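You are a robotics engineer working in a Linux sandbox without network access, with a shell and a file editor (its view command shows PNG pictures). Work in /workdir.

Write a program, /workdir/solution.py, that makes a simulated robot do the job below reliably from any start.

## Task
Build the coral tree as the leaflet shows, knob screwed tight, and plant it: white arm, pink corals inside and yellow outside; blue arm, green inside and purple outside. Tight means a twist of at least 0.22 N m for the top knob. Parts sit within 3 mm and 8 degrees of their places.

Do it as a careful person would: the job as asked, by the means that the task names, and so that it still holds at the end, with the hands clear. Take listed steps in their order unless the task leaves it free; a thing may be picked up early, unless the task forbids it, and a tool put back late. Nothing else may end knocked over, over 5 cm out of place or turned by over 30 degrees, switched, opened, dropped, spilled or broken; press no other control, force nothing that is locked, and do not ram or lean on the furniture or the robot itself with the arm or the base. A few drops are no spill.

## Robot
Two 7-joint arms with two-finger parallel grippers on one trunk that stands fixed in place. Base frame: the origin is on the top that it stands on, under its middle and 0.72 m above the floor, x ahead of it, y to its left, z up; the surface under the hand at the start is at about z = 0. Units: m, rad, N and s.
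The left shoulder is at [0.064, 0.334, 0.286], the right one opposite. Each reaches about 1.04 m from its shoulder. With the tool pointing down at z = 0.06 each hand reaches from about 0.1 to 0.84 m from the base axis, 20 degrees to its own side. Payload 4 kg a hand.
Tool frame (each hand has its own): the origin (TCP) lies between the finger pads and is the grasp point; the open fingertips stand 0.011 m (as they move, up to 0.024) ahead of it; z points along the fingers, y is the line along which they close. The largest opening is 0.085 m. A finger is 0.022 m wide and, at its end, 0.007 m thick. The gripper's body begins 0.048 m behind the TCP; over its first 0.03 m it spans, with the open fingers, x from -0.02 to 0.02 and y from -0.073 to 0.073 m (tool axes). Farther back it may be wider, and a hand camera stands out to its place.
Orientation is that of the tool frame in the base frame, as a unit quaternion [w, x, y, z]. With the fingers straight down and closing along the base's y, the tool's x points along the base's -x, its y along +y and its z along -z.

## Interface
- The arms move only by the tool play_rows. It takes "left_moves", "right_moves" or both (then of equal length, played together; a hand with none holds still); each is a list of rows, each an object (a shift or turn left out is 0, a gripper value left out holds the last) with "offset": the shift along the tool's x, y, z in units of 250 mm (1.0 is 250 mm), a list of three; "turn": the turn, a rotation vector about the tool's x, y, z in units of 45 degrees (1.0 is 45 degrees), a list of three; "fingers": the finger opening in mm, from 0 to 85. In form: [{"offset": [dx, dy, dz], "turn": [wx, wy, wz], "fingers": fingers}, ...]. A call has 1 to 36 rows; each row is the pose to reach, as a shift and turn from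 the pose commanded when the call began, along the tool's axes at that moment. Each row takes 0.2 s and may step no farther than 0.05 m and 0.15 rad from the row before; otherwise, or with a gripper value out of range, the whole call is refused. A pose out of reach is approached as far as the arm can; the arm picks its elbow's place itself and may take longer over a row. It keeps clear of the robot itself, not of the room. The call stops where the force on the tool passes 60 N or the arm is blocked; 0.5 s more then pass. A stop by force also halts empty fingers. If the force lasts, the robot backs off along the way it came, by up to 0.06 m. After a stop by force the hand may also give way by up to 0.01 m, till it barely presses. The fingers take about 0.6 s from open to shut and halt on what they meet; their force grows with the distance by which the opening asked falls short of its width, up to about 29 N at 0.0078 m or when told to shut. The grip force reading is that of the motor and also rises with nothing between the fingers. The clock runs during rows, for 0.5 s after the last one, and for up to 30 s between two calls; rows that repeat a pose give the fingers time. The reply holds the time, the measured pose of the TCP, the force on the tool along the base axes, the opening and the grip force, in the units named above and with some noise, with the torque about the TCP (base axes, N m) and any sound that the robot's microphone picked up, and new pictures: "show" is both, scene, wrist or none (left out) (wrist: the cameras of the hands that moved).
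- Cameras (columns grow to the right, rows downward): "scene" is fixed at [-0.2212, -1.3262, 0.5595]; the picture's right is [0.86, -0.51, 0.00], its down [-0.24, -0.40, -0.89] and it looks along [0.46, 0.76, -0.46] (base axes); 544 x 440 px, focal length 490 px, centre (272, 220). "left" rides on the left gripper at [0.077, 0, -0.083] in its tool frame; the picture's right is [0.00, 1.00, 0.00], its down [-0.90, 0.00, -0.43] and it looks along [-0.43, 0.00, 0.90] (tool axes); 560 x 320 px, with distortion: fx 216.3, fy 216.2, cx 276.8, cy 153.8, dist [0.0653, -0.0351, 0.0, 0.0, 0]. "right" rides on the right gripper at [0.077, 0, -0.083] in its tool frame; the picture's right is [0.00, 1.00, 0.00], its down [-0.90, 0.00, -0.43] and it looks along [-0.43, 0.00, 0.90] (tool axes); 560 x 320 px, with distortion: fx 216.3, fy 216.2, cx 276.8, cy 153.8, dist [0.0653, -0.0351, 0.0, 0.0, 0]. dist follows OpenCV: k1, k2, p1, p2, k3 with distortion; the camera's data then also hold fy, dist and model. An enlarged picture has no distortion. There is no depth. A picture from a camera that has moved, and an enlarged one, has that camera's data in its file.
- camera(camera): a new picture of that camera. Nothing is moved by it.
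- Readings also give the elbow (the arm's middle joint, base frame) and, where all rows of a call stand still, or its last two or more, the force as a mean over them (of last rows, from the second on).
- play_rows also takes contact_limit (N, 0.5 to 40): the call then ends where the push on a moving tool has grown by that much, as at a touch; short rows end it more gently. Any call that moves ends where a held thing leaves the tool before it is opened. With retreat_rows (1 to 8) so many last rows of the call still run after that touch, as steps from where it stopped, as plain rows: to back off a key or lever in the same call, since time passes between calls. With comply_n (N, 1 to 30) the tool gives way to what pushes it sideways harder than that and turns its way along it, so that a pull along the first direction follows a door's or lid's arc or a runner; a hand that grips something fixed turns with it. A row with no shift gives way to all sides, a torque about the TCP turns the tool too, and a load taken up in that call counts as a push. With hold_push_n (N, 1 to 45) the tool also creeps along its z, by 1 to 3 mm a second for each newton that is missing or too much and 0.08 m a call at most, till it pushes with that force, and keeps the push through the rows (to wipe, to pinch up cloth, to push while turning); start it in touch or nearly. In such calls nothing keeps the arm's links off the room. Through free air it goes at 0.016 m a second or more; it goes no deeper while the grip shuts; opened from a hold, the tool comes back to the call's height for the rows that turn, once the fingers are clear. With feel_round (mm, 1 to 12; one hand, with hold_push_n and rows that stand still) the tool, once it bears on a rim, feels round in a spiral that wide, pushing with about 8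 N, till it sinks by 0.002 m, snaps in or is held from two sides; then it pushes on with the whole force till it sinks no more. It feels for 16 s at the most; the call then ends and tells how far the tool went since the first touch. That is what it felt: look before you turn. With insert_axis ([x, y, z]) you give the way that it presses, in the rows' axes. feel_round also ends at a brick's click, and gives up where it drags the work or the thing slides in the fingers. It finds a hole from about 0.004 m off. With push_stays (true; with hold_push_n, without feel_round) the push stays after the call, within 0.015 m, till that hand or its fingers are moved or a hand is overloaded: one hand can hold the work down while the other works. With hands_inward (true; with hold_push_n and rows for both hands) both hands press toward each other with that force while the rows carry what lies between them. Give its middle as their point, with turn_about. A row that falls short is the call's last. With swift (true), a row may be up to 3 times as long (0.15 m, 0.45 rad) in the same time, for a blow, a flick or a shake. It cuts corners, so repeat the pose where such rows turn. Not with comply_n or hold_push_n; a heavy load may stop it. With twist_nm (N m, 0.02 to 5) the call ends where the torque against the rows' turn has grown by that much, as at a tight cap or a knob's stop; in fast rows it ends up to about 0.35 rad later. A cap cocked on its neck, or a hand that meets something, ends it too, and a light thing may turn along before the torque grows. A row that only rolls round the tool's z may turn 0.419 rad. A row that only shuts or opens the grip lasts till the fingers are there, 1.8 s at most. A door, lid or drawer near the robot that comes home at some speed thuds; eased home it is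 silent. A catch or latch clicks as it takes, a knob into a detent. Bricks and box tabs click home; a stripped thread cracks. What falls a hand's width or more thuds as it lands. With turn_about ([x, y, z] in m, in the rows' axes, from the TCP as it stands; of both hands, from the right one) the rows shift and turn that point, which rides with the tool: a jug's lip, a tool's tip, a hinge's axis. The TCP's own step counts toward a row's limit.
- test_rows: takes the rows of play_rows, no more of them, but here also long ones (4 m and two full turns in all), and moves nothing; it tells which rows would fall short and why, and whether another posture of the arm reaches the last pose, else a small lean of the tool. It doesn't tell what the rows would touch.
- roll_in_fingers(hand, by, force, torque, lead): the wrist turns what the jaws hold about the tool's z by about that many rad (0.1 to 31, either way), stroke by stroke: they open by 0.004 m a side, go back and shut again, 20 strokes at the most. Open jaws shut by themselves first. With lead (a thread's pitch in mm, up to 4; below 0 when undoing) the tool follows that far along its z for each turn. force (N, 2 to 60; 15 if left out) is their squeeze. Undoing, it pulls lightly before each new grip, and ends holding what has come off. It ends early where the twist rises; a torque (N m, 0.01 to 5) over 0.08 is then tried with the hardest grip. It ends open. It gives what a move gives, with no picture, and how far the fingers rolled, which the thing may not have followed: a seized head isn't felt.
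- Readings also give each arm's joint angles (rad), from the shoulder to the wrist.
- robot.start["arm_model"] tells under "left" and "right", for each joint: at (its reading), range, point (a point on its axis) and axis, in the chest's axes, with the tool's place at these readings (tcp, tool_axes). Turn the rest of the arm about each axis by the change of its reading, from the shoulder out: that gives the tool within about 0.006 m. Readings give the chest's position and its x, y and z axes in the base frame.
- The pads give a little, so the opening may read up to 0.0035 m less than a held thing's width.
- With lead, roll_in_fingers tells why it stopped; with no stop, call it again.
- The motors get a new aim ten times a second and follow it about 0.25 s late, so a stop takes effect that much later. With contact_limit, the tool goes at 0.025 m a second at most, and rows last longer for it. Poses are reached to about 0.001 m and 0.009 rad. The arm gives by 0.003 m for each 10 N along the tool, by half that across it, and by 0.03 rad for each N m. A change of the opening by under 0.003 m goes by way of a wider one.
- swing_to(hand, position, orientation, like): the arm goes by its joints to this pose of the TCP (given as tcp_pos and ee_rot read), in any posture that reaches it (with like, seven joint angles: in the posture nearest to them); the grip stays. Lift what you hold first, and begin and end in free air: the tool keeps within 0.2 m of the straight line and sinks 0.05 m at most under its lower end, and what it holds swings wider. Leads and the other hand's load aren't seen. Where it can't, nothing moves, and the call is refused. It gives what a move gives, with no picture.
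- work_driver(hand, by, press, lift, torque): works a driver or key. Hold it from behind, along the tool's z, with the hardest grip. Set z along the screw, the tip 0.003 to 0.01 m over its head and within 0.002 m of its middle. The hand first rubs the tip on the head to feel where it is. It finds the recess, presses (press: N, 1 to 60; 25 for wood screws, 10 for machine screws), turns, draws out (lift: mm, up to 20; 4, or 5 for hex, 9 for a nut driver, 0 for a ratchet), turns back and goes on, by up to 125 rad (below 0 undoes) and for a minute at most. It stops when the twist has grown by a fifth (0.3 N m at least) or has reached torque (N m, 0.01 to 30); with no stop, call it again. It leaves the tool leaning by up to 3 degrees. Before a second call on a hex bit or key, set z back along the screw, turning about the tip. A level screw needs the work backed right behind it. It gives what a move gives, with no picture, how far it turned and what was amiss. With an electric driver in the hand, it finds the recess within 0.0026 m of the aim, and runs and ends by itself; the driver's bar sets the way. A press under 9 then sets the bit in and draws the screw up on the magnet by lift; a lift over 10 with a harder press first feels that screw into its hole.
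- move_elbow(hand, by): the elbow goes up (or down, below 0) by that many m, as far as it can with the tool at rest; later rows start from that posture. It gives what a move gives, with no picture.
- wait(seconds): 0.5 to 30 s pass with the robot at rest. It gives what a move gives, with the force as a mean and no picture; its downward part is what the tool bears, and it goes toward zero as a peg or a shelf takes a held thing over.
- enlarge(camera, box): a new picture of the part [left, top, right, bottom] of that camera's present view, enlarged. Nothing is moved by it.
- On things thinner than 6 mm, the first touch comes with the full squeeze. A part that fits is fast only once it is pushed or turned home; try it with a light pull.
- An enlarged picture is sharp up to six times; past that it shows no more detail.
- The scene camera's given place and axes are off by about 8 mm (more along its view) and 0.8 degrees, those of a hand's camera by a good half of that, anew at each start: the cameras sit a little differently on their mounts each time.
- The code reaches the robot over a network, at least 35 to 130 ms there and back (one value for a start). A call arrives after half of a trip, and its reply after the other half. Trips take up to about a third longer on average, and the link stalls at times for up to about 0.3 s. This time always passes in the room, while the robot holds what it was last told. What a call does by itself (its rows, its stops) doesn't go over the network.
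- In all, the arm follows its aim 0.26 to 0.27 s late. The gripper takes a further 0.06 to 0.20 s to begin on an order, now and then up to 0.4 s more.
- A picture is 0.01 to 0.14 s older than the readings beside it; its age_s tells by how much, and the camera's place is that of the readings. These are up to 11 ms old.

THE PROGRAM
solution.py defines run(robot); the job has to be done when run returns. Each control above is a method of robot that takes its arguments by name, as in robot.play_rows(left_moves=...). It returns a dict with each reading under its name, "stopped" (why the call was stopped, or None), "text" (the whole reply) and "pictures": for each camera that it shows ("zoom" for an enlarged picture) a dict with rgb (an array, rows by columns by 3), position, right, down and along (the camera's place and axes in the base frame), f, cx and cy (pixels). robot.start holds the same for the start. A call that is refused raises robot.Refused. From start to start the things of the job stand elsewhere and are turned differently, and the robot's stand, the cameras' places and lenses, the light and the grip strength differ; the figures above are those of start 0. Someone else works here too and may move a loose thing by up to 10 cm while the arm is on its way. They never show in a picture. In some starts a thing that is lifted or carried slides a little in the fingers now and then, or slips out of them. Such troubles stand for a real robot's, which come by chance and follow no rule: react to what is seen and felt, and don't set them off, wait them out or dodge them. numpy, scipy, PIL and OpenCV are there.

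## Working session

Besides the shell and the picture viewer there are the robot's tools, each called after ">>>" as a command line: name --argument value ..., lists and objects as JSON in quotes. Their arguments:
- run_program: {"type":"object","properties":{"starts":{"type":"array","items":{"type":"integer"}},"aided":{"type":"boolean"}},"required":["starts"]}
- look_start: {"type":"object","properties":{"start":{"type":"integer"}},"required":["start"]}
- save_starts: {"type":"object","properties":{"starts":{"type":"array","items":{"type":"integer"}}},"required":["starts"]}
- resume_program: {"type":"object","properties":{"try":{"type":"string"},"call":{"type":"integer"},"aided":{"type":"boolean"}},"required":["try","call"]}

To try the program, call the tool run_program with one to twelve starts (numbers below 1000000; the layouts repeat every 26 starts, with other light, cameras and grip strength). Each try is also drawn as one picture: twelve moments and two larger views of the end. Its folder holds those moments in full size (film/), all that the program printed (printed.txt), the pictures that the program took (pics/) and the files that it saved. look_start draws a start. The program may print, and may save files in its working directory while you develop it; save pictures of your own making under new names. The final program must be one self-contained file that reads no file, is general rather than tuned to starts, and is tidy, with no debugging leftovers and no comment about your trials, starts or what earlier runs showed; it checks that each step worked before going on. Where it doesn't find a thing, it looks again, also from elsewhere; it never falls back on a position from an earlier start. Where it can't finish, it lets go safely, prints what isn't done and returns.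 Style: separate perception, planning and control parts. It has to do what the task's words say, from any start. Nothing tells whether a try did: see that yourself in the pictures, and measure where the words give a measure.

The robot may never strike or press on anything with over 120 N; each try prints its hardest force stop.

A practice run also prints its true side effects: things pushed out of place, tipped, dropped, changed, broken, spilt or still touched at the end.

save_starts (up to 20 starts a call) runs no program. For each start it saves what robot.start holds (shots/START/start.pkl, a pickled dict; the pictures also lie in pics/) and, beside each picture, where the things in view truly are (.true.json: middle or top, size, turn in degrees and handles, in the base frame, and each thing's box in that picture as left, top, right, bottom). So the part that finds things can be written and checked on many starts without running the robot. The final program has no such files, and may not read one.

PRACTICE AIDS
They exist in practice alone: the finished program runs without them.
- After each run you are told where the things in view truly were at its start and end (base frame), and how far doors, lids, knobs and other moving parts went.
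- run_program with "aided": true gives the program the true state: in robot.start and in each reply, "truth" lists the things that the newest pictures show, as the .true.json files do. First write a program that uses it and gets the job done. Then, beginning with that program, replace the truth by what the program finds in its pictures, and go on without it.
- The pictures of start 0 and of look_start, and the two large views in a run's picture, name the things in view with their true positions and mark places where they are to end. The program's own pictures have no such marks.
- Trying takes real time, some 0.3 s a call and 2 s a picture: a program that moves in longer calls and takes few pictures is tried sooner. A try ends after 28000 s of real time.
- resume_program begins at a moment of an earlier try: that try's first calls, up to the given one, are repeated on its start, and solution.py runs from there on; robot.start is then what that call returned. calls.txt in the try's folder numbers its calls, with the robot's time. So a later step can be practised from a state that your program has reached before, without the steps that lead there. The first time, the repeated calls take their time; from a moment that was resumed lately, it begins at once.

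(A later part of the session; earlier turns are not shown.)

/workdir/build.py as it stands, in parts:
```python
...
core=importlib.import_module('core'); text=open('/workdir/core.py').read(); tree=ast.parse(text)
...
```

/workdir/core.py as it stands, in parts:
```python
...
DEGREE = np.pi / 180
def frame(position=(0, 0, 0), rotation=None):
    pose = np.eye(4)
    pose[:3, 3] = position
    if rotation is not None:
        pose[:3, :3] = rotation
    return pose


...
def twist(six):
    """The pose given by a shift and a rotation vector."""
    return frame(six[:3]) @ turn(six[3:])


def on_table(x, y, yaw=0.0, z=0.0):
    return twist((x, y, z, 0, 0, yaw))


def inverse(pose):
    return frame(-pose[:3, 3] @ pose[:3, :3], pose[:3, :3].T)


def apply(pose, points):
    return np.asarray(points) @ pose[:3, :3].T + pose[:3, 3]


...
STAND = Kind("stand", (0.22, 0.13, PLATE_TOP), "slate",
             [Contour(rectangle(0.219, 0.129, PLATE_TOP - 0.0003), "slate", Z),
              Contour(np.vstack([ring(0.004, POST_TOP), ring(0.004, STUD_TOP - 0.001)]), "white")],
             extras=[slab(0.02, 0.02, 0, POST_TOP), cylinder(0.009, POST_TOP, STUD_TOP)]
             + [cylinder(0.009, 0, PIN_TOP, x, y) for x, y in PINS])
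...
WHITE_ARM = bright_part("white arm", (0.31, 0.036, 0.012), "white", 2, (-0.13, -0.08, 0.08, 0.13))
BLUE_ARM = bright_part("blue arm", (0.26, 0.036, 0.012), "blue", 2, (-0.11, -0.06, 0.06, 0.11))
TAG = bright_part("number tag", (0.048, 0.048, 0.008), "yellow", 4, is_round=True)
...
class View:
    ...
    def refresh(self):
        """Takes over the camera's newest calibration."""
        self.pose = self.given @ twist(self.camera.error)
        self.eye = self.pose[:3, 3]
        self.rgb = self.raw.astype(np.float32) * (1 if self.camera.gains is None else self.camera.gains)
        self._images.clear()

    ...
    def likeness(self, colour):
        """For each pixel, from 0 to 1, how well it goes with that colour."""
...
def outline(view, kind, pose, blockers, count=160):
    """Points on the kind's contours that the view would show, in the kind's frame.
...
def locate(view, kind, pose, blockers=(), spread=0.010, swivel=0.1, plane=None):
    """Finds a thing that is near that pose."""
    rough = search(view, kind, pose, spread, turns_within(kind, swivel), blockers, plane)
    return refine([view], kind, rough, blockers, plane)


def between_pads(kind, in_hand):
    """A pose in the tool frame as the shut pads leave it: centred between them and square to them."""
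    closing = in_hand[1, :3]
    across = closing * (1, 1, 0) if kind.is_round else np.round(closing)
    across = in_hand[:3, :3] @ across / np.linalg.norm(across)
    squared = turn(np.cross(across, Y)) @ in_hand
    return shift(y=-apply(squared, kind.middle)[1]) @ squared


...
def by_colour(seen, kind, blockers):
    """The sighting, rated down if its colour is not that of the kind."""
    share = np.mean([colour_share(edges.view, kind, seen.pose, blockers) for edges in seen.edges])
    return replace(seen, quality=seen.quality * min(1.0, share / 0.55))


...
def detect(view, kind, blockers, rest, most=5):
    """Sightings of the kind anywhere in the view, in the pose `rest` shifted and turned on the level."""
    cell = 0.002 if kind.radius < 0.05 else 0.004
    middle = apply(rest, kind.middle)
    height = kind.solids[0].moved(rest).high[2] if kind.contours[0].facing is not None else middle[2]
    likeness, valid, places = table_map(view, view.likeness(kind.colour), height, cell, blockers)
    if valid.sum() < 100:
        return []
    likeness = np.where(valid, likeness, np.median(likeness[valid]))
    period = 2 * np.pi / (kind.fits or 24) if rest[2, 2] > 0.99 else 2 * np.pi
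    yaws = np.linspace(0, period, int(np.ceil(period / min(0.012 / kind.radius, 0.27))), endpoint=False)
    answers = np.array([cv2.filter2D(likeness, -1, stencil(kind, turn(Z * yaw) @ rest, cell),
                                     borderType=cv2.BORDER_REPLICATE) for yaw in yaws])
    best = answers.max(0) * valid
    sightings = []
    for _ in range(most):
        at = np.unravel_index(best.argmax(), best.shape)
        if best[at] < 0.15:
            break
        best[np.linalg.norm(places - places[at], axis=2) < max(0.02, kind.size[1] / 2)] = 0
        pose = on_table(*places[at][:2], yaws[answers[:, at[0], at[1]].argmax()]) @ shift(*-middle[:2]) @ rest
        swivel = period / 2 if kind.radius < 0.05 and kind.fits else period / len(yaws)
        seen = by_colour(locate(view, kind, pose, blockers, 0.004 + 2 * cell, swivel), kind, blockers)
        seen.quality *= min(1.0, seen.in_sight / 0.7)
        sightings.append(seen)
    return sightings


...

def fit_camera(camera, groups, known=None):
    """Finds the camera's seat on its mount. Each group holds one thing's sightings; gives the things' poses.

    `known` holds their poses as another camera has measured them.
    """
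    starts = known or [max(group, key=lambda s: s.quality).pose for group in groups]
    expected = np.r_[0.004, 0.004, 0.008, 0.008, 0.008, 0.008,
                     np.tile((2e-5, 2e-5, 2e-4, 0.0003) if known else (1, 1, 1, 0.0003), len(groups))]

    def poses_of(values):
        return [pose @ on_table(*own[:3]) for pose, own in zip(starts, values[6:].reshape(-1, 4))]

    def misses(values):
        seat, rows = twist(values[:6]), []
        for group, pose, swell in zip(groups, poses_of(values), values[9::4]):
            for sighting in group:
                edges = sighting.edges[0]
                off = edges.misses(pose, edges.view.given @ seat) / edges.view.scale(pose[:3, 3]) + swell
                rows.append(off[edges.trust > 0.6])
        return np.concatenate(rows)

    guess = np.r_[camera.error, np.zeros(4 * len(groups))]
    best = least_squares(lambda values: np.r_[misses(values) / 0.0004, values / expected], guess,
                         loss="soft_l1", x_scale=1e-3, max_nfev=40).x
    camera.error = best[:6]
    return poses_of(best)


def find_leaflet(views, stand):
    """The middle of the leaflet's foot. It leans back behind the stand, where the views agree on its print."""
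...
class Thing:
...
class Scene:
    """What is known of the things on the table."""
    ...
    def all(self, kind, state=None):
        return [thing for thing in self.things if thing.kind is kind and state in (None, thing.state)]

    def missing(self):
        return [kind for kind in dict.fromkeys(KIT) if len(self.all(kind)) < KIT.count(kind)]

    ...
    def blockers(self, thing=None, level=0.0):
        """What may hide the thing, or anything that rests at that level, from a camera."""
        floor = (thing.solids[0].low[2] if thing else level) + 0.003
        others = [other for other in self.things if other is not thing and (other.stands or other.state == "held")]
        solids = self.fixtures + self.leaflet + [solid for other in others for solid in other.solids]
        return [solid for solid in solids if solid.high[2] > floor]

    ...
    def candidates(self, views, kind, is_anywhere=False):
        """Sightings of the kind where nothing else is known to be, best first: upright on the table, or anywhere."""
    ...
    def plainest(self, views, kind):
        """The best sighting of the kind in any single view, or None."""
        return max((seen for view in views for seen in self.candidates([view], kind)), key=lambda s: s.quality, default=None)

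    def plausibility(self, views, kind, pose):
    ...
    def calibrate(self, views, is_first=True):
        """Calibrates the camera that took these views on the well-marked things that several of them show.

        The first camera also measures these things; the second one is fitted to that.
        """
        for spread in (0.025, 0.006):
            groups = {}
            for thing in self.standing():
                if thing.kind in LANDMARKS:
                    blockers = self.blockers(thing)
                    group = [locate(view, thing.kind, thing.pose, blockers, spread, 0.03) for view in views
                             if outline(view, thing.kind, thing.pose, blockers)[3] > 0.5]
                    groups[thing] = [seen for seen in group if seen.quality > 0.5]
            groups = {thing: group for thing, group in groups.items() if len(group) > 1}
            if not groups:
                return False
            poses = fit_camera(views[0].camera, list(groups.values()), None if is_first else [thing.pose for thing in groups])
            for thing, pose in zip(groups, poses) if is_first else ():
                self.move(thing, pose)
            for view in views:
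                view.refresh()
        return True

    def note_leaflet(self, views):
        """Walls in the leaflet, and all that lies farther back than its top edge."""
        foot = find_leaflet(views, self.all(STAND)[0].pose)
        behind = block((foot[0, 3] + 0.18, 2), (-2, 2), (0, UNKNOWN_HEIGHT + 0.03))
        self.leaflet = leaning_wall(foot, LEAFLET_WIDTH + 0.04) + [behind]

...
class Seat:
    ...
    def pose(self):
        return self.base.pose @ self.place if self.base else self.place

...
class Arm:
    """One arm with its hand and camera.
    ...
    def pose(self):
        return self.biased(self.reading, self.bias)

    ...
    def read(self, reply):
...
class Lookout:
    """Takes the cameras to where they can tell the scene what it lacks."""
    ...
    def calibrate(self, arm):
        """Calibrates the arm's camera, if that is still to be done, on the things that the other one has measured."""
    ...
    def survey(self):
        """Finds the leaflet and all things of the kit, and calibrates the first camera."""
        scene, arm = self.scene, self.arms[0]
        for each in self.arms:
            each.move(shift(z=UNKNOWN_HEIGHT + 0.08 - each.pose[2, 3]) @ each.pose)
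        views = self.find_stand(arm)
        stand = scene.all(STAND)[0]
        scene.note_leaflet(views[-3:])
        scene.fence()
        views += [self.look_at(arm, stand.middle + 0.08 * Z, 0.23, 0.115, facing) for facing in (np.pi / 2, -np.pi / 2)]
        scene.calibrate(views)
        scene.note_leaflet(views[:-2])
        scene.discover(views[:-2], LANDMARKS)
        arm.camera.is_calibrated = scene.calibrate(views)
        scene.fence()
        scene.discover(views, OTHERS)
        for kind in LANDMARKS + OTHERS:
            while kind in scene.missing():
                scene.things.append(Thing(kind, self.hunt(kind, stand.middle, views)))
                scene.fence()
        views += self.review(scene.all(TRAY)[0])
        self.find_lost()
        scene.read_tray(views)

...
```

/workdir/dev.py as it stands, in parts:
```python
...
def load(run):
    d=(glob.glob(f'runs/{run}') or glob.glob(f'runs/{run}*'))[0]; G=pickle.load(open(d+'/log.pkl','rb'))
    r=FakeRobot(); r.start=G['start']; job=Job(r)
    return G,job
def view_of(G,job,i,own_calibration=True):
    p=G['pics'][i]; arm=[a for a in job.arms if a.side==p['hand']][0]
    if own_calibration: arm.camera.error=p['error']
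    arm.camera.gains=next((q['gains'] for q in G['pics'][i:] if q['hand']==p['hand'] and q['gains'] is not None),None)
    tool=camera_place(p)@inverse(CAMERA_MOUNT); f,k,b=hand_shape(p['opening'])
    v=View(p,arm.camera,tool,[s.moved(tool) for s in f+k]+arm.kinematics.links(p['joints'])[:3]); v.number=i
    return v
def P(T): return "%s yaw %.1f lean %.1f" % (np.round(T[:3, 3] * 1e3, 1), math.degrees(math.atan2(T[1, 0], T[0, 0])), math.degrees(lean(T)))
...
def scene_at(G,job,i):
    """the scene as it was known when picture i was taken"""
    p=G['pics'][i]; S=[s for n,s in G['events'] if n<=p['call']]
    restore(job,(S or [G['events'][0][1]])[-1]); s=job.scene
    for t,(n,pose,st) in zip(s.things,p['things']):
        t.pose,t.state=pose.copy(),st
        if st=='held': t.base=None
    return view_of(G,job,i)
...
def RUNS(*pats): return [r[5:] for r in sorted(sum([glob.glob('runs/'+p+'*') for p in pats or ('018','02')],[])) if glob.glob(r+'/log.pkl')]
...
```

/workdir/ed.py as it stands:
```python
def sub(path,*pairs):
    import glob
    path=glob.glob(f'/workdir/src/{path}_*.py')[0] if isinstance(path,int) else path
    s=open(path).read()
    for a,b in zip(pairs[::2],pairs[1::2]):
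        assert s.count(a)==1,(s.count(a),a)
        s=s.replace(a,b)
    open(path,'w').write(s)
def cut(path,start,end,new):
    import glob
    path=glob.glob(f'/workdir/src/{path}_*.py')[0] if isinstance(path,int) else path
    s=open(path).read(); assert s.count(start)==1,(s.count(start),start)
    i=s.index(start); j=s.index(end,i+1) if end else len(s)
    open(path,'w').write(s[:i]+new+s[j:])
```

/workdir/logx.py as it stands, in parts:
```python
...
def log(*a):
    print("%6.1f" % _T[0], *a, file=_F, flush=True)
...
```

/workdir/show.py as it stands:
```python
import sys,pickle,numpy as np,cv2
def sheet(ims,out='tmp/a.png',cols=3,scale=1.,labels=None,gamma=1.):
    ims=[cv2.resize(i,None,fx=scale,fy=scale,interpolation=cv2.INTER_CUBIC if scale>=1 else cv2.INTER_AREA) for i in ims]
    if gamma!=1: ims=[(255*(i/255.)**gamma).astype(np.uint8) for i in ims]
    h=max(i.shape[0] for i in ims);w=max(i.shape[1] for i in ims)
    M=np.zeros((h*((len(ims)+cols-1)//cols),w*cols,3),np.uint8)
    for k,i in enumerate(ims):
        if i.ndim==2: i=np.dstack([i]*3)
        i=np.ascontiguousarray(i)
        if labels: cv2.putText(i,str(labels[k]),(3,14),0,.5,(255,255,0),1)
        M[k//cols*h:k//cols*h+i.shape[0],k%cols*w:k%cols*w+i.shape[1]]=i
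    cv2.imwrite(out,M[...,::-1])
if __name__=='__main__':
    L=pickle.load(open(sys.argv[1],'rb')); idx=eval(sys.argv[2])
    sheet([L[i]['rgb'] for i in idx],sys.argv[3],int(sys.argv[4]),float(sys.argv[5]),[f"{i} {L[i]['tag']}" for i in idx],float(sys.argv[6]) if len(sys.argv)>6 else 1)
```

View /workdir/tmp/a.png

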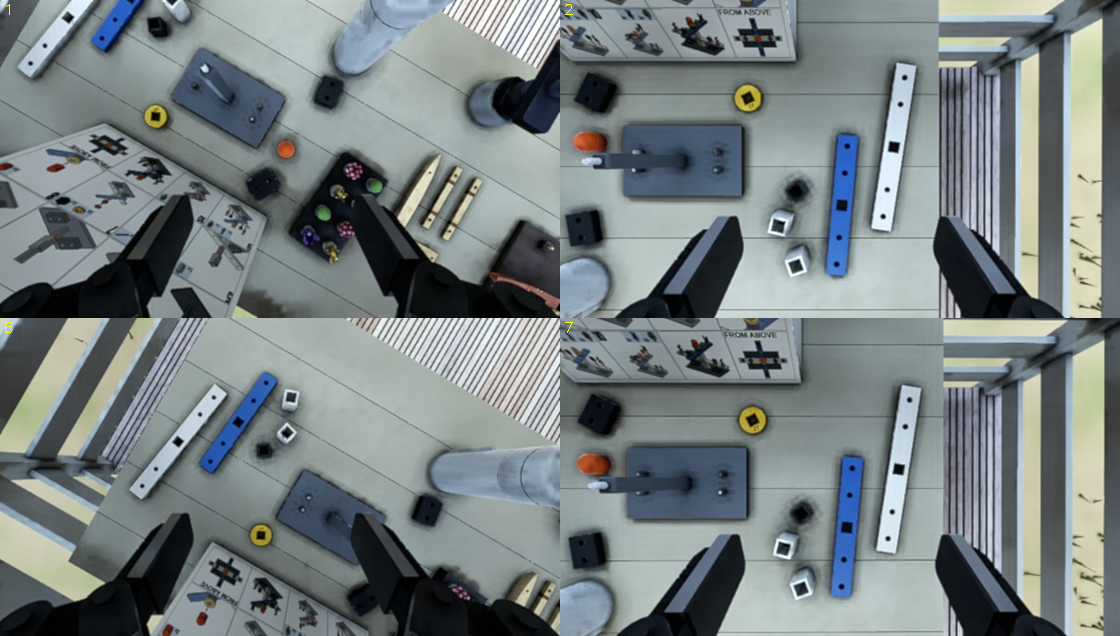

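```bash
cd /workdir && cat > t49.py <<'EOF'
from dev import *
import core
G,job=load(sys.argv[1]); L=G['pics']; sc=job.scene; arm=job.arms[0]
for i,p in enumerate(L[:16]): print(i,p['hand'][0],p['tag'][-22:],p['error']*1e3,round(p['f']),p['rgb'].shape[:2])
V=[view_of(G,job,i,False) for i in range(12)]
sc.things=[Thing(STAND,on_table(.29,-.52,np.pi/2)),Thing(WHITE_ARM,on_table(.316,-.912,-9*DEGREE)),Thing(BLUE_ARM,on_table(.208,-.816,-5*DEGREE)),Thing(TAG,on_table(.407,-.64,-64*DEGREE))]
for it,spread in enumerate((.025,.008,.004)):
    groups=[]
    for t in sc.things:
        g=[(v.number,locate(v,t.kind,t.pose,sc.blockers(t),spread,.03)) for v in V[6:] if outline(v,t.kind,t.pose,sc.blockers(t))[3]>.5]
        print(it,t.kind.name,[(n,round(s.quality,2)) for n,s in g]); groups.append([s for n,s in g if s.quality>.25])
    fit_camera(arm.camera,groups); [v.refresh() for v in V]; print(arm.camera.error*1e3)
EOF
python t49.py 030_start232; cat > t50.py <<'EOF'
from dev import *
E=[]
for run in RUNS('02','03'):
    G=pickle.load(open(f'runs/{run}/log.pkl','rb'))
    for h in ('right','left'):
        e=[p['error'] for p in G['pics'] if p['hand']==h]
        if e and e[-1].any(): E.append(e[-1]*1e3)
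E=np.array(E); print(len(E),E.std(0),abs(E).max(0))
EOF
python t50.py
```

```text
0 r vey/find_stand/look_at [0. 0. 0. 0. 0. 0.] 199 (318, 560)
1 r vey/find_stand/look_at [0. 0. 0. 0. 0. 0.] 199 (318, 560)
2 r vey/find_stand/look_at [0. 0. 0. 0. 0. 0.] 241 (318, 560)
3 r vey/find_stand/look_at [0. 0. 0. 0. 0. 0.] 241 (318, 560)
4 r vey/find_stand/look_at [0. 0. 0. 0. 0. 0.] 241 (318, 560)
5 r vey/find_stand/look_at [0. 0. 0. 0. 0. 0.] 199 (318, 560)
6 r vey/find_stand/look_at [0. 0. 0. 0. 0. 0.] 199 (318, 560)
7 r vey/find_stand/look_at [0. 0. 0. 0. 0. 0.] 241 (318, 560)
8 r vey/find_stand/look_at [0. 0. 0. 0. 0. 0.] 241 (318, 560)
9 r vey/find_stand/look_at [0. 0. 0. 0. 0. 0.] 241 (318, 560)
10 r build/survey/look_at [0. 0. 0. 0. 0. 0.] 265 (318, 560)
11 r build/survey/look_at [0. 0. 0. 0. 0. 0.] 264 (318, 560)
12 r ance/calibrate/look_at [0. 0. 0. 0. 0. 0.] 270 (318, 560)
13 r ance/calibrate/look_at [0. 0. 0. 0. 0. 0.] 199 (318, 560)
14 r ance/calibrate/look_at [0. 0. 0. 0. 0. 0.] 270 (318, 560)
15 r ance/calibrate/look_at [0. 0. 0. 0. 0. 0.] 199 (318, 560)
0 stand [(6, 0.69), (7, 0.48), (8, 0.48), (10, 0.27), (11, 0.45)]
0 white arm [(6, 0.77), (7, 0.78), (8, 0.84)]
0 blue arm [(6, 0.77), (7, 0.75), (8, 0.81)]
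0 number tag [(6, 0.94), (7, 0.87), (8, 0.91), (9, 0.9), (10, 0.68), (11, 0.77)]
[-1.56 -0.52 11.67  5.55  8.01 -2.3 ]
1 stand [(6, 0.91), (7, 0.85), (8, 0.93), (9, 0.88), (10, 0.83), (11, 0.8)]
1 white arm [(6, 0.92), (7, 0.9), (8, 0.92)]
1 blue arm [(6, 0.89), (7, 0.86), (8, 0.87)]
1 number tag [(6, 0.96), (7, 0.94), (8, 0.95), (9, 0.93), (10, 0.91), (11, 0.95)]
[-1.43 -1.65 11.58  2.87  7.58 -2.24]
2 stand [(6, 0.9), (7, 0.83), (8, 0.93), (9, 0.87), (10, 0.86), (11, 0.83)]
2 white arm [(6, 0.92), (7, 0.9), (8, 0.92)]
2 blue arm [(6, 0.89), (7, 0.86), (8, 0.87)]
2 number tag [(6, 0.97), (7, 0.94), (8, 0.95), (9, 0.93), (10, 0.91), (11, 0.95)]
[-1.42 -1.64 11.58  2.84  7.58 -2.4 ]
90 [2.81 2.73 5.05 5.36 5.32 6.76] [ 8.56  7.22 12.21 13.27 15.9  31.78]
```

```bash
cd /workdir && cat > t51.py <<'EOF'
"""replay surveys with an injected mount error: t51.py ALONG_MM RUNPATTERNS"""
from dev import *
dz=float(sys.argv[1])/1e3; rng=np.random.default_rng(int(abs(dz)*1e3)+(dz>0))
class Done(Exception): pass
def stop(*a,**k): raise Done
Arm.move=lambda *a,**k:None; Lookout.hunt=Lookout.review=stop
def spoil(G,job,i,true,want):
    v=view_of(G,job,i,False); v.given=v.given@twist(true)@inverse(twist(want)); v.refresh(); return v
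bad=0; Q=[]; RES=[]; t0=time.time()
pl=Scene.plainest
def plainest(s,*a):
    r=pl(s,*a); Q.append(r.quality if r else 0); return r
Scene.plainest=plainest
for run in RUNS(*sys.argv[2:]):
    G,job=load(run); L=G['pics']
    if not L or 'find_stand' not in L[0]['tag']: continue
    last=max(i for i,p in enumerate(L) if p['tag'].endswith('survey/look_at'))
    true=[p['error'] for p in L if p['hand']=='right'][-1]
    if run=='030_start232': true=np.array([-1.42,-1.64,11.58,2.84,7.58,-2.4])/1e3
    want=np.r_[rng.normal(size=2)*.004,dz,rng.normal(size=3)*.009]
    V=[spoil(G,job,i,true,want) for i in range(last-5,last+1)]
    Lookout.look_at=lambda *a,**k: V.pop(0) if V else stop()
    with suppress(Done): job.lookout.survey()
    e=(job.arms[0].camera.error-want)*1e3; miss=[k.name for k in job.scene.missing() if not k.peg]
    RES.append(e)
    if abs(e[2])>1.5 or abs(e).max()>6 or miss: print(run,'right',e,miss,np.array(Q[-2:]),flush=True)
    I=[i for i,p in enumerate(L) if p['hand']=='left' and p['tag'].endswith('calibrate/look_at')]
    if I and run!='030_start232':
        G,job=load(run); true=[p['error'] for p in L if p['hand']=='left'][-1]; scene_at(G,job,I[0]); cam=job.arms[1].camera; cam.error=np.zeros(6)
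        ok=job.scene.calibrate([spoil(G,job,i,true,want) for i in I[1:]],False); e=(cam.error-want)*1e3; RES.append(e)
        if abs(e[2])>1.5 or abs(e).max()>6 or not ok: print(run,'left',ok,e,flush=True)
print('along',dz,len(RES),'median',np.median(np.abs(RES),0),'plainest',np.percentile(Q,(0,10,50)),'cpu %.0f'%(time.time()-t0))
EOF
(python t51.py 13 027 029 030 > tmp/o1.txt 2>&1 &) ; python t51.py -13 027 029 030 > tmp/o2.txt 2>&1; sleep 15; tail -n 12 tmp/o1.txt tmp/o2.txt | cut -c1-170; wc -l tmp/o1.txt tmp/o2.txt
```

```text
==> tmp/o1.txt <==
027_start106 right [ -2.78   3.92 -13.    14.16  26.32   3.18] ['tray', 'ballast weight', 'long collar', 'white arm', 'blue arm', 'short collar', 'number tag', 'top knob'
027_start108 right [-0.17  0.73 -0.74  1.5   0.45 -0.19] ['top knob'] [0.56 0.67]
027_start109 right [ -0.46   2.05 -13.    -3.01  19.14   5.82] ['tray', 'ballast weight', 'long collar', 'white arm', 'blue arm', 'short collar', 'number tag', 'top knob'
027_start111 right [ -6.78  -0.85 -13.     2.16  -3.36  -3.73] ['tray', 'ballast weight', 'long collar', 'white arm', 'blue arm', 'short collar', 'number tag', 'top knob'
027_start112 right [ 0.02 -0.01 -0.02  0.   -0.06 -0.01] ['long collar'] [0.59 0.59]
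027_start119 right [ -4.05   0.11 -13.    -7.68  10.04 -14.57] ['tray', 'ballast weight', 'long collar', 'white arm', 'blue arm', 'short collar', 'number tag', 'top knob'
029_start218 right [ -0.42   1.62 -13.     4.83   4.15  -3.47] ['stand', 'tray', 'ballast weight', 'long collar', 'white arm', 'blue arm', 'short collar', 'number tag', '
029_start224 right [  5.56   5.26 -13.     2.28 -12.24   0.83] ['stand', 'tray', 'ballast weight', 'long collar', 'white arm', 'blue arm', 'short collar', 'number tag', '
029_start228 right [  2.11   0.18 -13.     0.15   1.69  -8.57] ['stand', 'tray', 'ballast weight', 'long collar', 'white arm', 'blue arm', 'short collar', 'number tag', '
029_start229 right [ -1.95   1.28 -13.    -1.38  -4.97 -12.34] ['stand', 'tray', 'ballast weight', 'long collar', 'white arm', 'blue arm', 'short collar', 'number tag', '
030_start232 right [  3.01  -3.81 -13.     1.66  -8.28   3.62] ['stand', 'tray', 'ballast weight', 'long collar', 'white arm', 'blue arm', 'short collar', 'number tag', '
along 0.013 40 median [0.04 0.03 0.02 0.07 0.06 0.04] plainest [0.   0.36 0.57] cpu 266

==> tmp/o2.txt <==
027_start109 right [  1.98   1.47  13.    16.26 -15.11   2.02] ['tray', 'ballast weight', 'long collar', 'white arm', 'blue arm', 'short collar', 'number tag', 'top knob'
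027_start112 right [ 0.02 -0.01 -0.01 -0.01 -0.04 -0.01] ['long collar'] [0.69 0.69]
027_start148 left True [-1.17 -0.53  0.35  0.01  3.13 10.26]
029_start220 right [  4.83   1.63  13.   -16.36   2.77   6.62] ['stand', 'tray', 'ballast weight', 'long collar', 'white arm', 'blue arm', 'short collar', 'number tag', '
029_start221 left True [ 0.82 -0.67  4.41 -1.02 -1.53  2.37]
along -0.013 40 median [0.01 0.01 0.01 0.04 0.03 0.02] plainest [0.   0.54 0.69] cpu 329
  12 tmp/o1.txt
   6 tmp/o2.txt
  18 total
```

```bash
cd /workdir && cat > e1.py <<'EOF'
from ed import *
sub(3,'''def between_pads(kind, in_hand):''','''def locate_roughly(view, kind, pose, blockers, spread):
    """Like locate, for a camera that is not calibrated yet: the thing may seem nearer or farther than it is."""
    sight = apply(pose, kind.middle) - view.eye
    nearer = [frame(by * sight / np.linalg.norm(sight)) @ pose for by in np.linspace(-0.024, 0.024, 7)]
    return max((locate(view, kind, each, blockers, spread, 0.03) for each in nearer), key=lambda s: s.quality)


def between_pads(kind, in_hand):''',
'''def fit_camera(camera, groups, known=None):
    """Finds the camera's seat on its mount. Each group holds one thing's sightings; gives the things' poses.

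    `known` holds their poses as another camera has measured them.
    """
    starts = known or [max(group, key=lambda s: s.quality).pose for group in groups]
''','''def fit_camera(camera, groups, starts, are_known):
    """Finds the camera's seat on its mount. Each group holds one thing's sightings; gives the things' poses.

    `starts` holds their poses so far, which are known well if another camera has measured them.
    """
''','if known else','if are_known else')
sub(4,'''        """The best sighting of the kind in any single view, or None."""
        return max((seen for view in views for seen in self.candidates([view], kind)), key=lambda s: s.quality, default=None)
''','''        """The best sighting of the kind in any single view of a camera that is not calibrated yet, or None."""
        def rated(view, seen):
            best = locate_roughly(view, kind, seen.pose, self.blockers(), 0.01)
            return replace(seen, quality=by_colour(best, kind, self.blockers()).quality * min(1.0, best.in_sight / 0.7))

        sightings = [rated(view, seen) for view in views for seen in detect(view, kind, self.blockers(), np.eye(4))]
        return max(sightings, key=lambda s: s.quality, default=None)
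''','''        for spread in (0.025, 0.006):
''','''        for finder, spread in ((locate_roughly, 0.03), (locate, 0.008), (locate, 0.004)):
''','''[locate(view, thing.kind, thing.pose, blockers, spread, 0.03) for''','''[finder(view, thing.kind, thing.pose, blockers, spread) for''',
'''None if is_first else [thing.pose for thing in groups])''','''[thing.pose for thing in groups], not is_first)''')
EOF
python e1.py; python build.py; (python t51.py 18 027 029 030 > tmp/o1.txt 2>&1 &) ; python t51.py -18 027 029 030 > tmp/o2.txt 2>&1; sleep 15; tail -n 12 tmp/o1.txt tmp/o2.txt | cut -c1-170; wc -l tmp/o1.txt tmp/o2.txt
```

```text
==> tmp/o1.txt <==
027_start106 right [  1.48  -3.98 -18.    -3.74   5.56  -6.05] ['tray', 'ballast weight', 'long collar', 'white arm', 'blue arm', 'short collar', 'number tag', 'top knob'
027_start109 right [ -3.21   4.73 -18.     8.89  -2.85  -2.81] ['tray', 'ballast weight', 'long collar', 'white arm', 'blue arm', 'short collar', 'number tag', 'top knob'
027_start112 right [ 0.01  0.01 -0.07  0.03 -0.01 -0.08] ['long collar'] [0.88 0.88]
027_start119 right [  2.06   4.85 -18.     4.94  11.03  -2.64] ['tray', 'ballast weight', 'long collar', 'white arm', 'blue arm', 'short collar', 'number tag', 'top knob'
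030_start232 right [  1.2    3.93 -18.     7.53   0.63   8.93] ['tray', 'ballast weight', 'long collar', 'white arm', 'blue arm', 'short collar', 'number tag', 'top knob'
along 0.018 40 median [0.01 0.02 0.01 0.04 0.02 0.04] plainest [0.1  0.71 0.89] cpu 441

==> tmp/o2.txt <==
027_start112 right [ 0.01 -0.01 -0.02 -0.02 -0.02 -0.  ] ['long collar'] [0.91 0.96]
along -0.018 40 median [0.01 0.01 0.01 0.04 0.02 0.02] plainest [0.45 0.84 0.92] cpu 482
   6 tmp/o1.txt
   2 tmp/o2.txt
   8 total
```

```bash
cd /workdir && cat > t52.py <<'EOF'
import core,sys
lr=core.locate_roughly; 
def f(view,kind,pose,b,spread):
    s=lr(view,kind,pose,b,spread)
    if kind is core.STAND and (spread>.02 or s.quality>.4): print(view.number,spread,'%.2f'%s.quality,(pose[:3,3]*1e3).round(),(s.pose[:3,3]*1e3).round())
    return s
core.locate_roughly=f
exec(open('t51.py').read())
EOF
python t52.py 18 030_start232 027_start106| cut -c1-150 | head -40
```

```text
1 0.01 0.46 [ 250. -473.    0.] [ 253. -476.  -15.]
2 0.01 0.87 [ 292. -510.    0.] [ 291. -526.   21.]
2 0.01 0.42 [ 291. -465.    0.] [ 291. -478.   13.]
2 0.01 0.87 [ 292. -510.    0.] [ 291. -526.   21.]
2 0.01 0.42 [ 291. -465.    0.] [ 291. -478.   13.]
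3 0.01 0.91 [ 290. -519.    0.] [ 293. -523.   16.]
3 0.01 0.47 [ 292. -473.    0.] [ 292. -480.   24.]
4 0.01 0.97 [ 316. -530.    0.] [ 296. -519.   20.]
5 0.01 0.83 [ 291. -532.    0.] [ 288. -529.   16.]
027_start106 right [  1.48  -3.98 -18.    -3.74   5.56  -6.05] ['tray', 'ballast weight', 'long collar', 'white arm', 'blue arm', 'short collar', 'num
14 0.03 0.84 [ 290. -519.    0.] [ 295. -522.   20.]
16 0.03 0.89 [ 290. -519.    0.] [ 286. -514.   21.]
17 0.03 0.78 [ 290. -519.    0.] [ 288. -524.   16.]
6 0.01 0.41 [ 243. -564.    0.] [ 248. -561.  -23.]
6 0.01 0.47 [ 326. -563.    0.] [ 326. -563.    0.]
6 0.01 0.41 [ 243. -564.    0.] [ 248. -561.  -23.]
6 0.01 0.47 [ 326. -563.    0.] [ 326. -563.    0.]
7 0.01 0.84 [ 291. -505.    0.] [ 293. -524.   20.]
7 0.01 0.42 [ 289. -463.    0.] [ 293. -485.   19.]
7 0.01 0.44 [ 252. -563.    0.] [ 254. -557.  -14.]
8 0.01 0.91 [ 291. -528.    0.] [ 295. -523.   24.]
9 0.01 0.82 [ 319. -525.    0.] [ 303. -533.  -21.]
6 0.03 0.93 [ 291. -528.    0.] [ 283. -522.   23.]
7 0.03 0.85 [ 291. -528.    0.] [ 293. -525.   21.]
8 0.03 0.91 [ 291. -528.    0.] [ 295. -523.   24.]
10 0.03 0.71 [ 291. -528.    0.] [ 286. -530.   16.]
11 0.03 0.72 [ 291. -528.    0.] [ 295. -510.   16.]
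6 0.03 0.98 [ 290. -520.    0.] [ 290. -523.    7.]
7 0.03 0.89 [ 290. -520.    0.] [ 290. -525.    7.]
8 0.03 0.91 [ 290. -520.    0.] [ 290. -520.    0.]
9 0.03 0.98 [ 290. -520.    0.] [ 290. -516.    7.]
10 0.03 0.82 [ 290. -520.    0.] [ 290. -520.    0.]
11 0.03 0.76 [ 290. -520.    0.] [ 290. -520.    0.]
along 0.018 3 median [0.16 0.11 0.36 0.15 0.41 0.07] plainest [0.4  0.43 0.87] cpu 25
```

```bash
cd /workdir && cat > t52.py <<'EOF'
import core,sys
lr=core.find_leaflet
def f(views,stand):
    s=lr(views,stand); print((s[:2,3]*1e3).round(),end=' '); return s
core.find_leaflet=f
exec(open('t51.py').read())
EOF
python t52.py 18 027_start106| cut -c1-150 | head; cat > e1.py <<'EOF'
from ed import *
sub(7,'''        stand = scene.all(STAND)[0]
        scene.note_leaflet(views[-3:])
''','''        stand = scene.all(STAND)[0]
        scene.calibrate(views)
        scene.note_leaflet(views)
''')
EOF
python e1.py; python build.py; python t52.py 18 027_start10[69] 027_start119 030_start232| cut -c1-250 | head; python - <<'EOF'
from dev import *
G,job=load('030_start232'); V=[view_of(G,job,i,False) for i in (7,8,9)]
print('232 as run:',P(find_leaflet(V,on_table(.2969,-.5206,np.pi/2))))
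EOF
```

```text
[ 451. -462.] 027_start106 right [  1.48  -3.98 -18.    -3.74   5.56  -6.05] ['tray', 'ballast weight', 'long collar', 'white arm', 'blue arm', 'short
along 0.018 2 median [0.77 2.01 9.   1.93 2.81 3.04] plainest [0.4  0.49 0.87] cpu 7
[ 448. -467.] 027_start106 right [ 0.41 -0.28 -0.57 -1.07 -0.31 -0.23] ['tray', 'ballast weight', 'long collar', 'white arm', 'blue arm', 'short collar', 'number tag', 'top knob'] [0.87 0.91]
[ 465. -575.] 027_start109 right [ 0.    0.27  0.35  0.63 -0.31  0.47] ['tray', 'ballast weight', 'long collar', 'white arm', 'blue arm', 'short collar', 'number tag', 'top knob'] [0.9  0.91]
[ 475. -523.] [ 475. -523.] [ 475. -531.] [ 475. -531.] along 0.018 6 median [0.05 0.08 0.18 0.15 0.19 0.07] plainest [0.35 0.39 0.89] cpu 52
232 as run: [ 466.9 -517.6    0. ] yaw 0.0 lean 0.0
```

```bash
cd /workdir && cat > t52.py <<'EOF'
import core,sys,math
lr=core.locate_roughly; 
def f(view,kind,pose,b,spread):
    s=lr(view,kind,pose,b,spread)
    if kind is core.STAND and spread<.025 and view.number in (1,6): print(view.number,spread,'%.2f %.2f'%(s.quality,s.in_sight),P(pose),P(s.pose))
    return s
core.locate_roughly=f
exec(open('t51.py').read())
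EOF
python t52.py 18 027_start10[69]| cut -c1-150 | head -20
```

```text
1 0.01 0.13 0.66 [ 320.7 -468.1    0. ] yaw 143.1 lean 0.0 [ 323.1 -470.   -15. ] yaw 146.1 lean 0.0
1 0.01 0.46 0.76 [ 249.8 -472.7    0. ] yaw -179.6 lean 0.0 [ 253.  -476.4  -15. ] yaw -179.5 lean 0.0
1 0.01 0.34 0.89 [ 293.9 -404.2    0. ] yaw 88.7 lean 0.0 [ 290.1 -396.7   23.4] yaw 90.0 lean 0.0
1 0.01 0.10 0.46 [ 363.1 -500.5    0. ] yaw 142.4 lean 0.0 [ 347.7 -487.8   21.7] yaw 139.7 lean 0.0
1 0.01 0.15 0.86 [ 341.6 -414.     0. ] yaw 61.0 lean 0.0 [ 332.3 -418.3    7.7] yaw 58.0 lean 0.0
027_start106 right [ 0.41 -0.28 -0.57 -1.07 -0.31 -0.23] ['tray', 'ballast weight', 'long collar', 'white arm', 'blue arm', 'short collar', 'number ta
1 0.01 0.17 0.53 [ 321.5 -469.1    0. ] yaw 148.7 lean 0.0 [ 323.9 -474.   -22.5] yaw 148.8 lean 0.0
1 0.01 0.43 0.70 [ 246.6 -472.9    0. ] yaw 0.2 lean 0.0 [ 251.  -478.1  -22.6] yaw 0.2 lean 0.0
1 0.01 0.32 0.86 [ 291.5 -405.7    0. ] yaw 89.3 lean 0.0 [ 288.6 -400.2   15.6] yaw 89.4 lean 0.0
1 0.01 0.14 0.74 [ 373.2 -420.6    0. ] yaw 44.9 lean 0.0 [ 373.4 -422.2   -7.6] yaw 39.8 lean 0.0
1 0.01 0.25 0.34 [ 339.9 -504.3    0. ] yaw 128.1 lean 0.0 [ 332.  -500.1   14.6] yaw 122.4 lean 0.0
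027_start109 right [ 0.    0.27  0.35  0.63 -0.31  0.47] ['tray', 'ballast weight', 'long collar', 'white arm', 'blue arm', 'short collar', 'number ta
along 0.018 4 median [0.05 0.17 0.18 0.39 0.19 0.13] plainest [0.35 0.37 0.89] cpu 15
```

```bash
cd /workdir && grep -a -m1 "candidates stand" runs/02[6-9]*/log.txt | cut -c6-130 | awk '{$2="";$3="";$4="";$5="";print}' | cut -c1-75 | column -c 160; python - <<'EOF'
from dev import *
ims=[]
for r in ('027_start106','027_start109'):
    G,job=load(r); v=view_of(G,job,1,False); ims+=[v.raw,np.repeat(np.uint8(255*v.likeness('slate'))[...,None],3,2)]
sheet(ims,'tmp/a.png',2,1)
EOF
```

```text
bash: column: command not found
```

View /workdir/tmp/a.png

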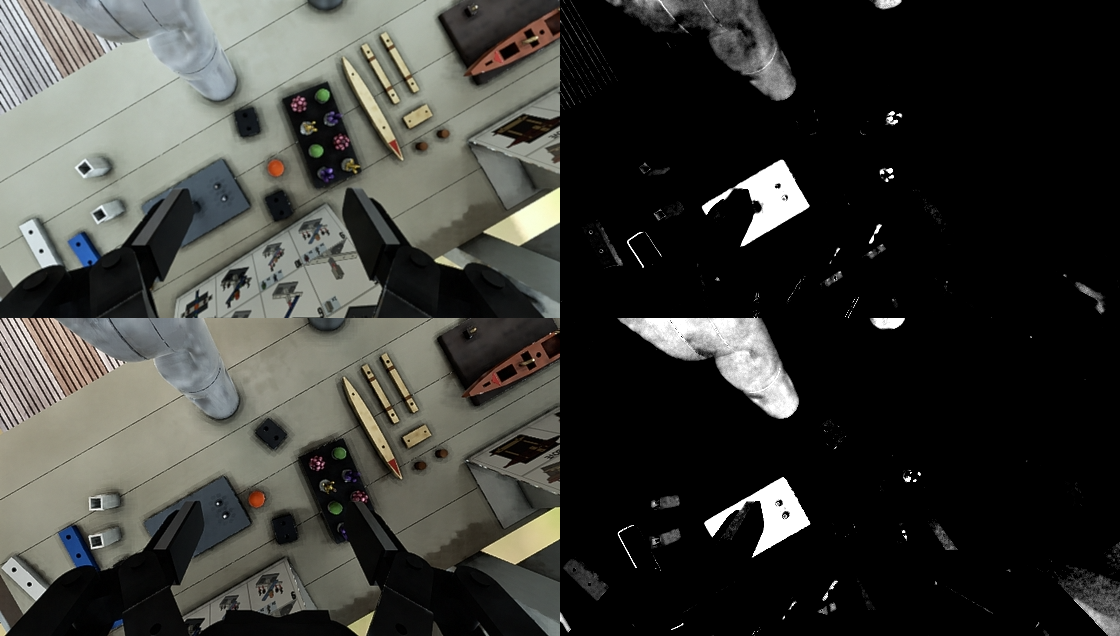

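```bash
cd /workdir && cat > e1.py <<'EOF'
from ed import *
sub(3,'''    best = answers.max(0) * valid
''','''    best = answers.max(0) * (valid | (kind.radius > 0.05))      # the middle of a large thing may be hidden
''')
EOF
python e1.py; python build.py; (python t51.py 18 026 027 029 030 > tmp/o1.txt 2>&1;  python t51.py 0 026 027 029 030 >> tmp/o1.txt 2>&1 ) & python t51.py -18 026 027 029 030 > tmp/o2.txt 2>&1; python t51.py 9 020 021 022 023 028 >> tmp/o2.txt 2>&1; wait; tail -n 12 tmp/o1.txt tmp/o2.txt | cut -c1-170
```

```text
Still running in the background as job /tmp/bash_jobs.1000/69394d58e7f3 (pid 11440).
```

```bash
cd /workdir && sleep 120; tail -n 12 tmp/o1.txt tmp/o2.txt | cut -c1-170; cat /tmp/bash_jobs.1000/69394d58e7f3/rc
```

```text
==> tmp/o1.txt <==
027_start109 right [-0.    0.27  0.35  0.63 -0.32  0.48] ['tray', 'ballast weight', 'long collar', 'white arm', 'blue arm', 'short collar', 'number tag', 'top knob'] [0.8
027_start112 right [ 0.01 -0.   -0.01  0.   -0.01 -0.07] ['long collar'] [0.87 0.88]
029_start221 left True [ 0.74 -0.33  1.58 -0.39 -1.44  1.51]
along 0.018 54 median [0.01 0.02 0.01 0.03 0.02 0.02] plainest [0.23 0.75 0.9 ] cpu 796
027_start112 right [ 0.01  0.01 -0.07  0.03 -0.01 -0.07] ['long collar'] [0.86 0.92]

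==> tmp/o2.txt <==
027_start112 right [ 0.01  0.   -0.07  0.02 -0.01 -0.05] ['long collar'] [0.84 0.92]
027_start120 right [212.62   0.99  -0.17  -1.25   1.32  -0.91] ['ballast weight'] [0.7  0.97]
along -0.018 54 median [0.01 0.02 0.02 0.04 0.01 0.02] plainest [0.65 0.84 0.92] cpu 811
028_start1 left True [  3.99  -0.63   1.91  -4.84 -10.26  -3.04]
028_start2 right [-0.01  0.02 -0.    0.04  0.04 -0.01] ['long collar'] [0.93 0.93]
028_start8 right [-0.04  0.02  0.    0.04  0.12 -0.01] ['long collar'] [0.89 0.92]
along 0.009 11 median [0.02 0.02 0.01 0.04 0.04 0.01] plainest [0.49 0.89 0.92] cpu 145cat: /tmp/bash_jobs.1000/69394d58e7f3/rc: No such file or directory
```

```bash
cd /workdir && cat > t52.py <<'EOF'
import core,sys,math
fc=core.fit_camera
def f(cam,groups,starts,known):
    r=fc(cam,groups,starts,known)
    print(known,[[(s.edges[0].view.number,round(s.quality,2)) for s in g] for g in groups][:3],len(groups),cam.error*1e3,(starts[0][:2,3]*1e3).round(),(r[0][:2,3]*1e3).round())
    return r
core.fit_camera=f
ONLY=sys.argv.pop(1)
exec(open('t51.py').read().replace("    V=[spoil","    if run!=ONLY: continue\n    print(want*1e3)\n    V=[spoil"))
EOF
python t52.py 027_start120 -18 026 027 | cut -c1-290 | head -12; python t52.py 028_start1 9 020 021 022 023 028 | cut -c1-290 | grep -v ^False
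```

```text
[ -0.46  -2.11 -18.     1.94   2.38  -5.71]
False [[(2, 0.97), (3, 0.96), (4, 0.93)]] 1 [ 16.53  -1.04 -18.83   1.22   3.34  -5.47] [ 288. -533.] [ 289. -538.]
False [[(2, 0.96), (3, 0.96), (4, 0.91)]] 1 [126.29  -1.01 -18.91   1.48   3.07  -5.94] [ 289. -538.] [ 288. -648.]
False [[(2, 0.96), (3, 0.96), (4, 0.91)]] 1 [129.29  -1.11 -18.92   1.39   3.06  -5.94] [ 288. -648.] [ 288. -651.]
False [[(2, 0.96), (3, 0.96), (4, 0.91)]] 1 [129.76  -1.11 -18.92   1.45   3.06  -5.96] [ 288. -651.] [ 288. -651.]
False [[(2, 0.96), (3, 0.96), (4, 0.91)]] 1 [129.64  -1.11 -18.92   1.43   3.06  -5.95] [ 288. -651.] [ 288. -651.]
False [[(2, 0.96), (3, 0.96), (4, 0.91)]] 1 [128.35  -1.11 -18.92   1.44   3.07  -5.95] [ 288. -651.] [ 288. -650.]
False [[(2, 0.96), (3, 0.96), (4, 0.91)], [(2, 0.97), (3, 0.96)], [(2, 0.97), (3, 0.98)]] 6 [214.18  -1.04 -18.34   0.7    3.34  -6.58] [ 288. -650.] [ 287. -736.]
False [[(2, 0.97), (3, 0.97), (4, 0.93)], [(2, 0.97), (3, 0.96)], [(2, 0.97), (3, 0.98)]] 6 [216.93  -0.76 -18.15   0.68   3.74  -6.66] [ 287. -736.] [ 287. -739.]
False [[(2, 0.97), (3, 0.97), (4, 0.92)], [(2, 0.97), (3, 0.96)], [(2, 0.97), (3, 0.98)]] 6 [212.16  -1.12 -18.17   0.69   3.7   -6.62] [ 287. -739.] [ 287. -734.]
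027_start120 right [212.62   0.99  -0.17  -1.25   1.32  -0.91] ['ballast weight'] [0.7  0.97]
True [[(17, 0.9), (19, 0.88), (20, 0.9)], [(17, 0.93), (19, 0.97)], [(17, 0.98), (19, 0.98)]] 5 [ -0.44  -1.96 -17.97   2.24   2.38  -5.65] [ 290. -520.] [ 290. -520.]
[-4.41 -2.9   9.   -7.04  2.4  -2.24]
True [[(56, 0.84), (58, 0.8)], [(56, 0.89), (58, 0.9)], [(55, 0.72), (56, 0.92), (57, 0.8), (58, 0.87)]] 3 [ -0.24  -3.22  12.63 -10.95  -7.94  -5.14] [ 289. -519.] [ 289. -521.]
True [[(56, 0.79), (58, 0.84)], [(56, 0.69), (58, 0.71)], [(55, 0.62), (56, 0.67), (57, 0.55), (58, 0.8)]] 3 [  1.11  -3.33  11.94 -12.22 -10.54  -6.39] [ 289. -519.] [ 289. -521.]
True [[(56, 0.79), (58, 0.84)], [(56, 0.76), (58, 0.71)], [(55, 0.62), (56, 0.62), (58, 0.77)]] 3 [ -0.42  -3.53  10.91 -11.88  -7.86  -5.28] [ 289. -519.] [ 289. -522.]
028_start1 left True [  3.99  -0.63   1.91  -4.84 -10.26  -3.04]
along 0.009 2 median [2.   0.32 0.97 2.44 5.16 1.53] plainest [0.49 0.54 0.72] cpu 25
```

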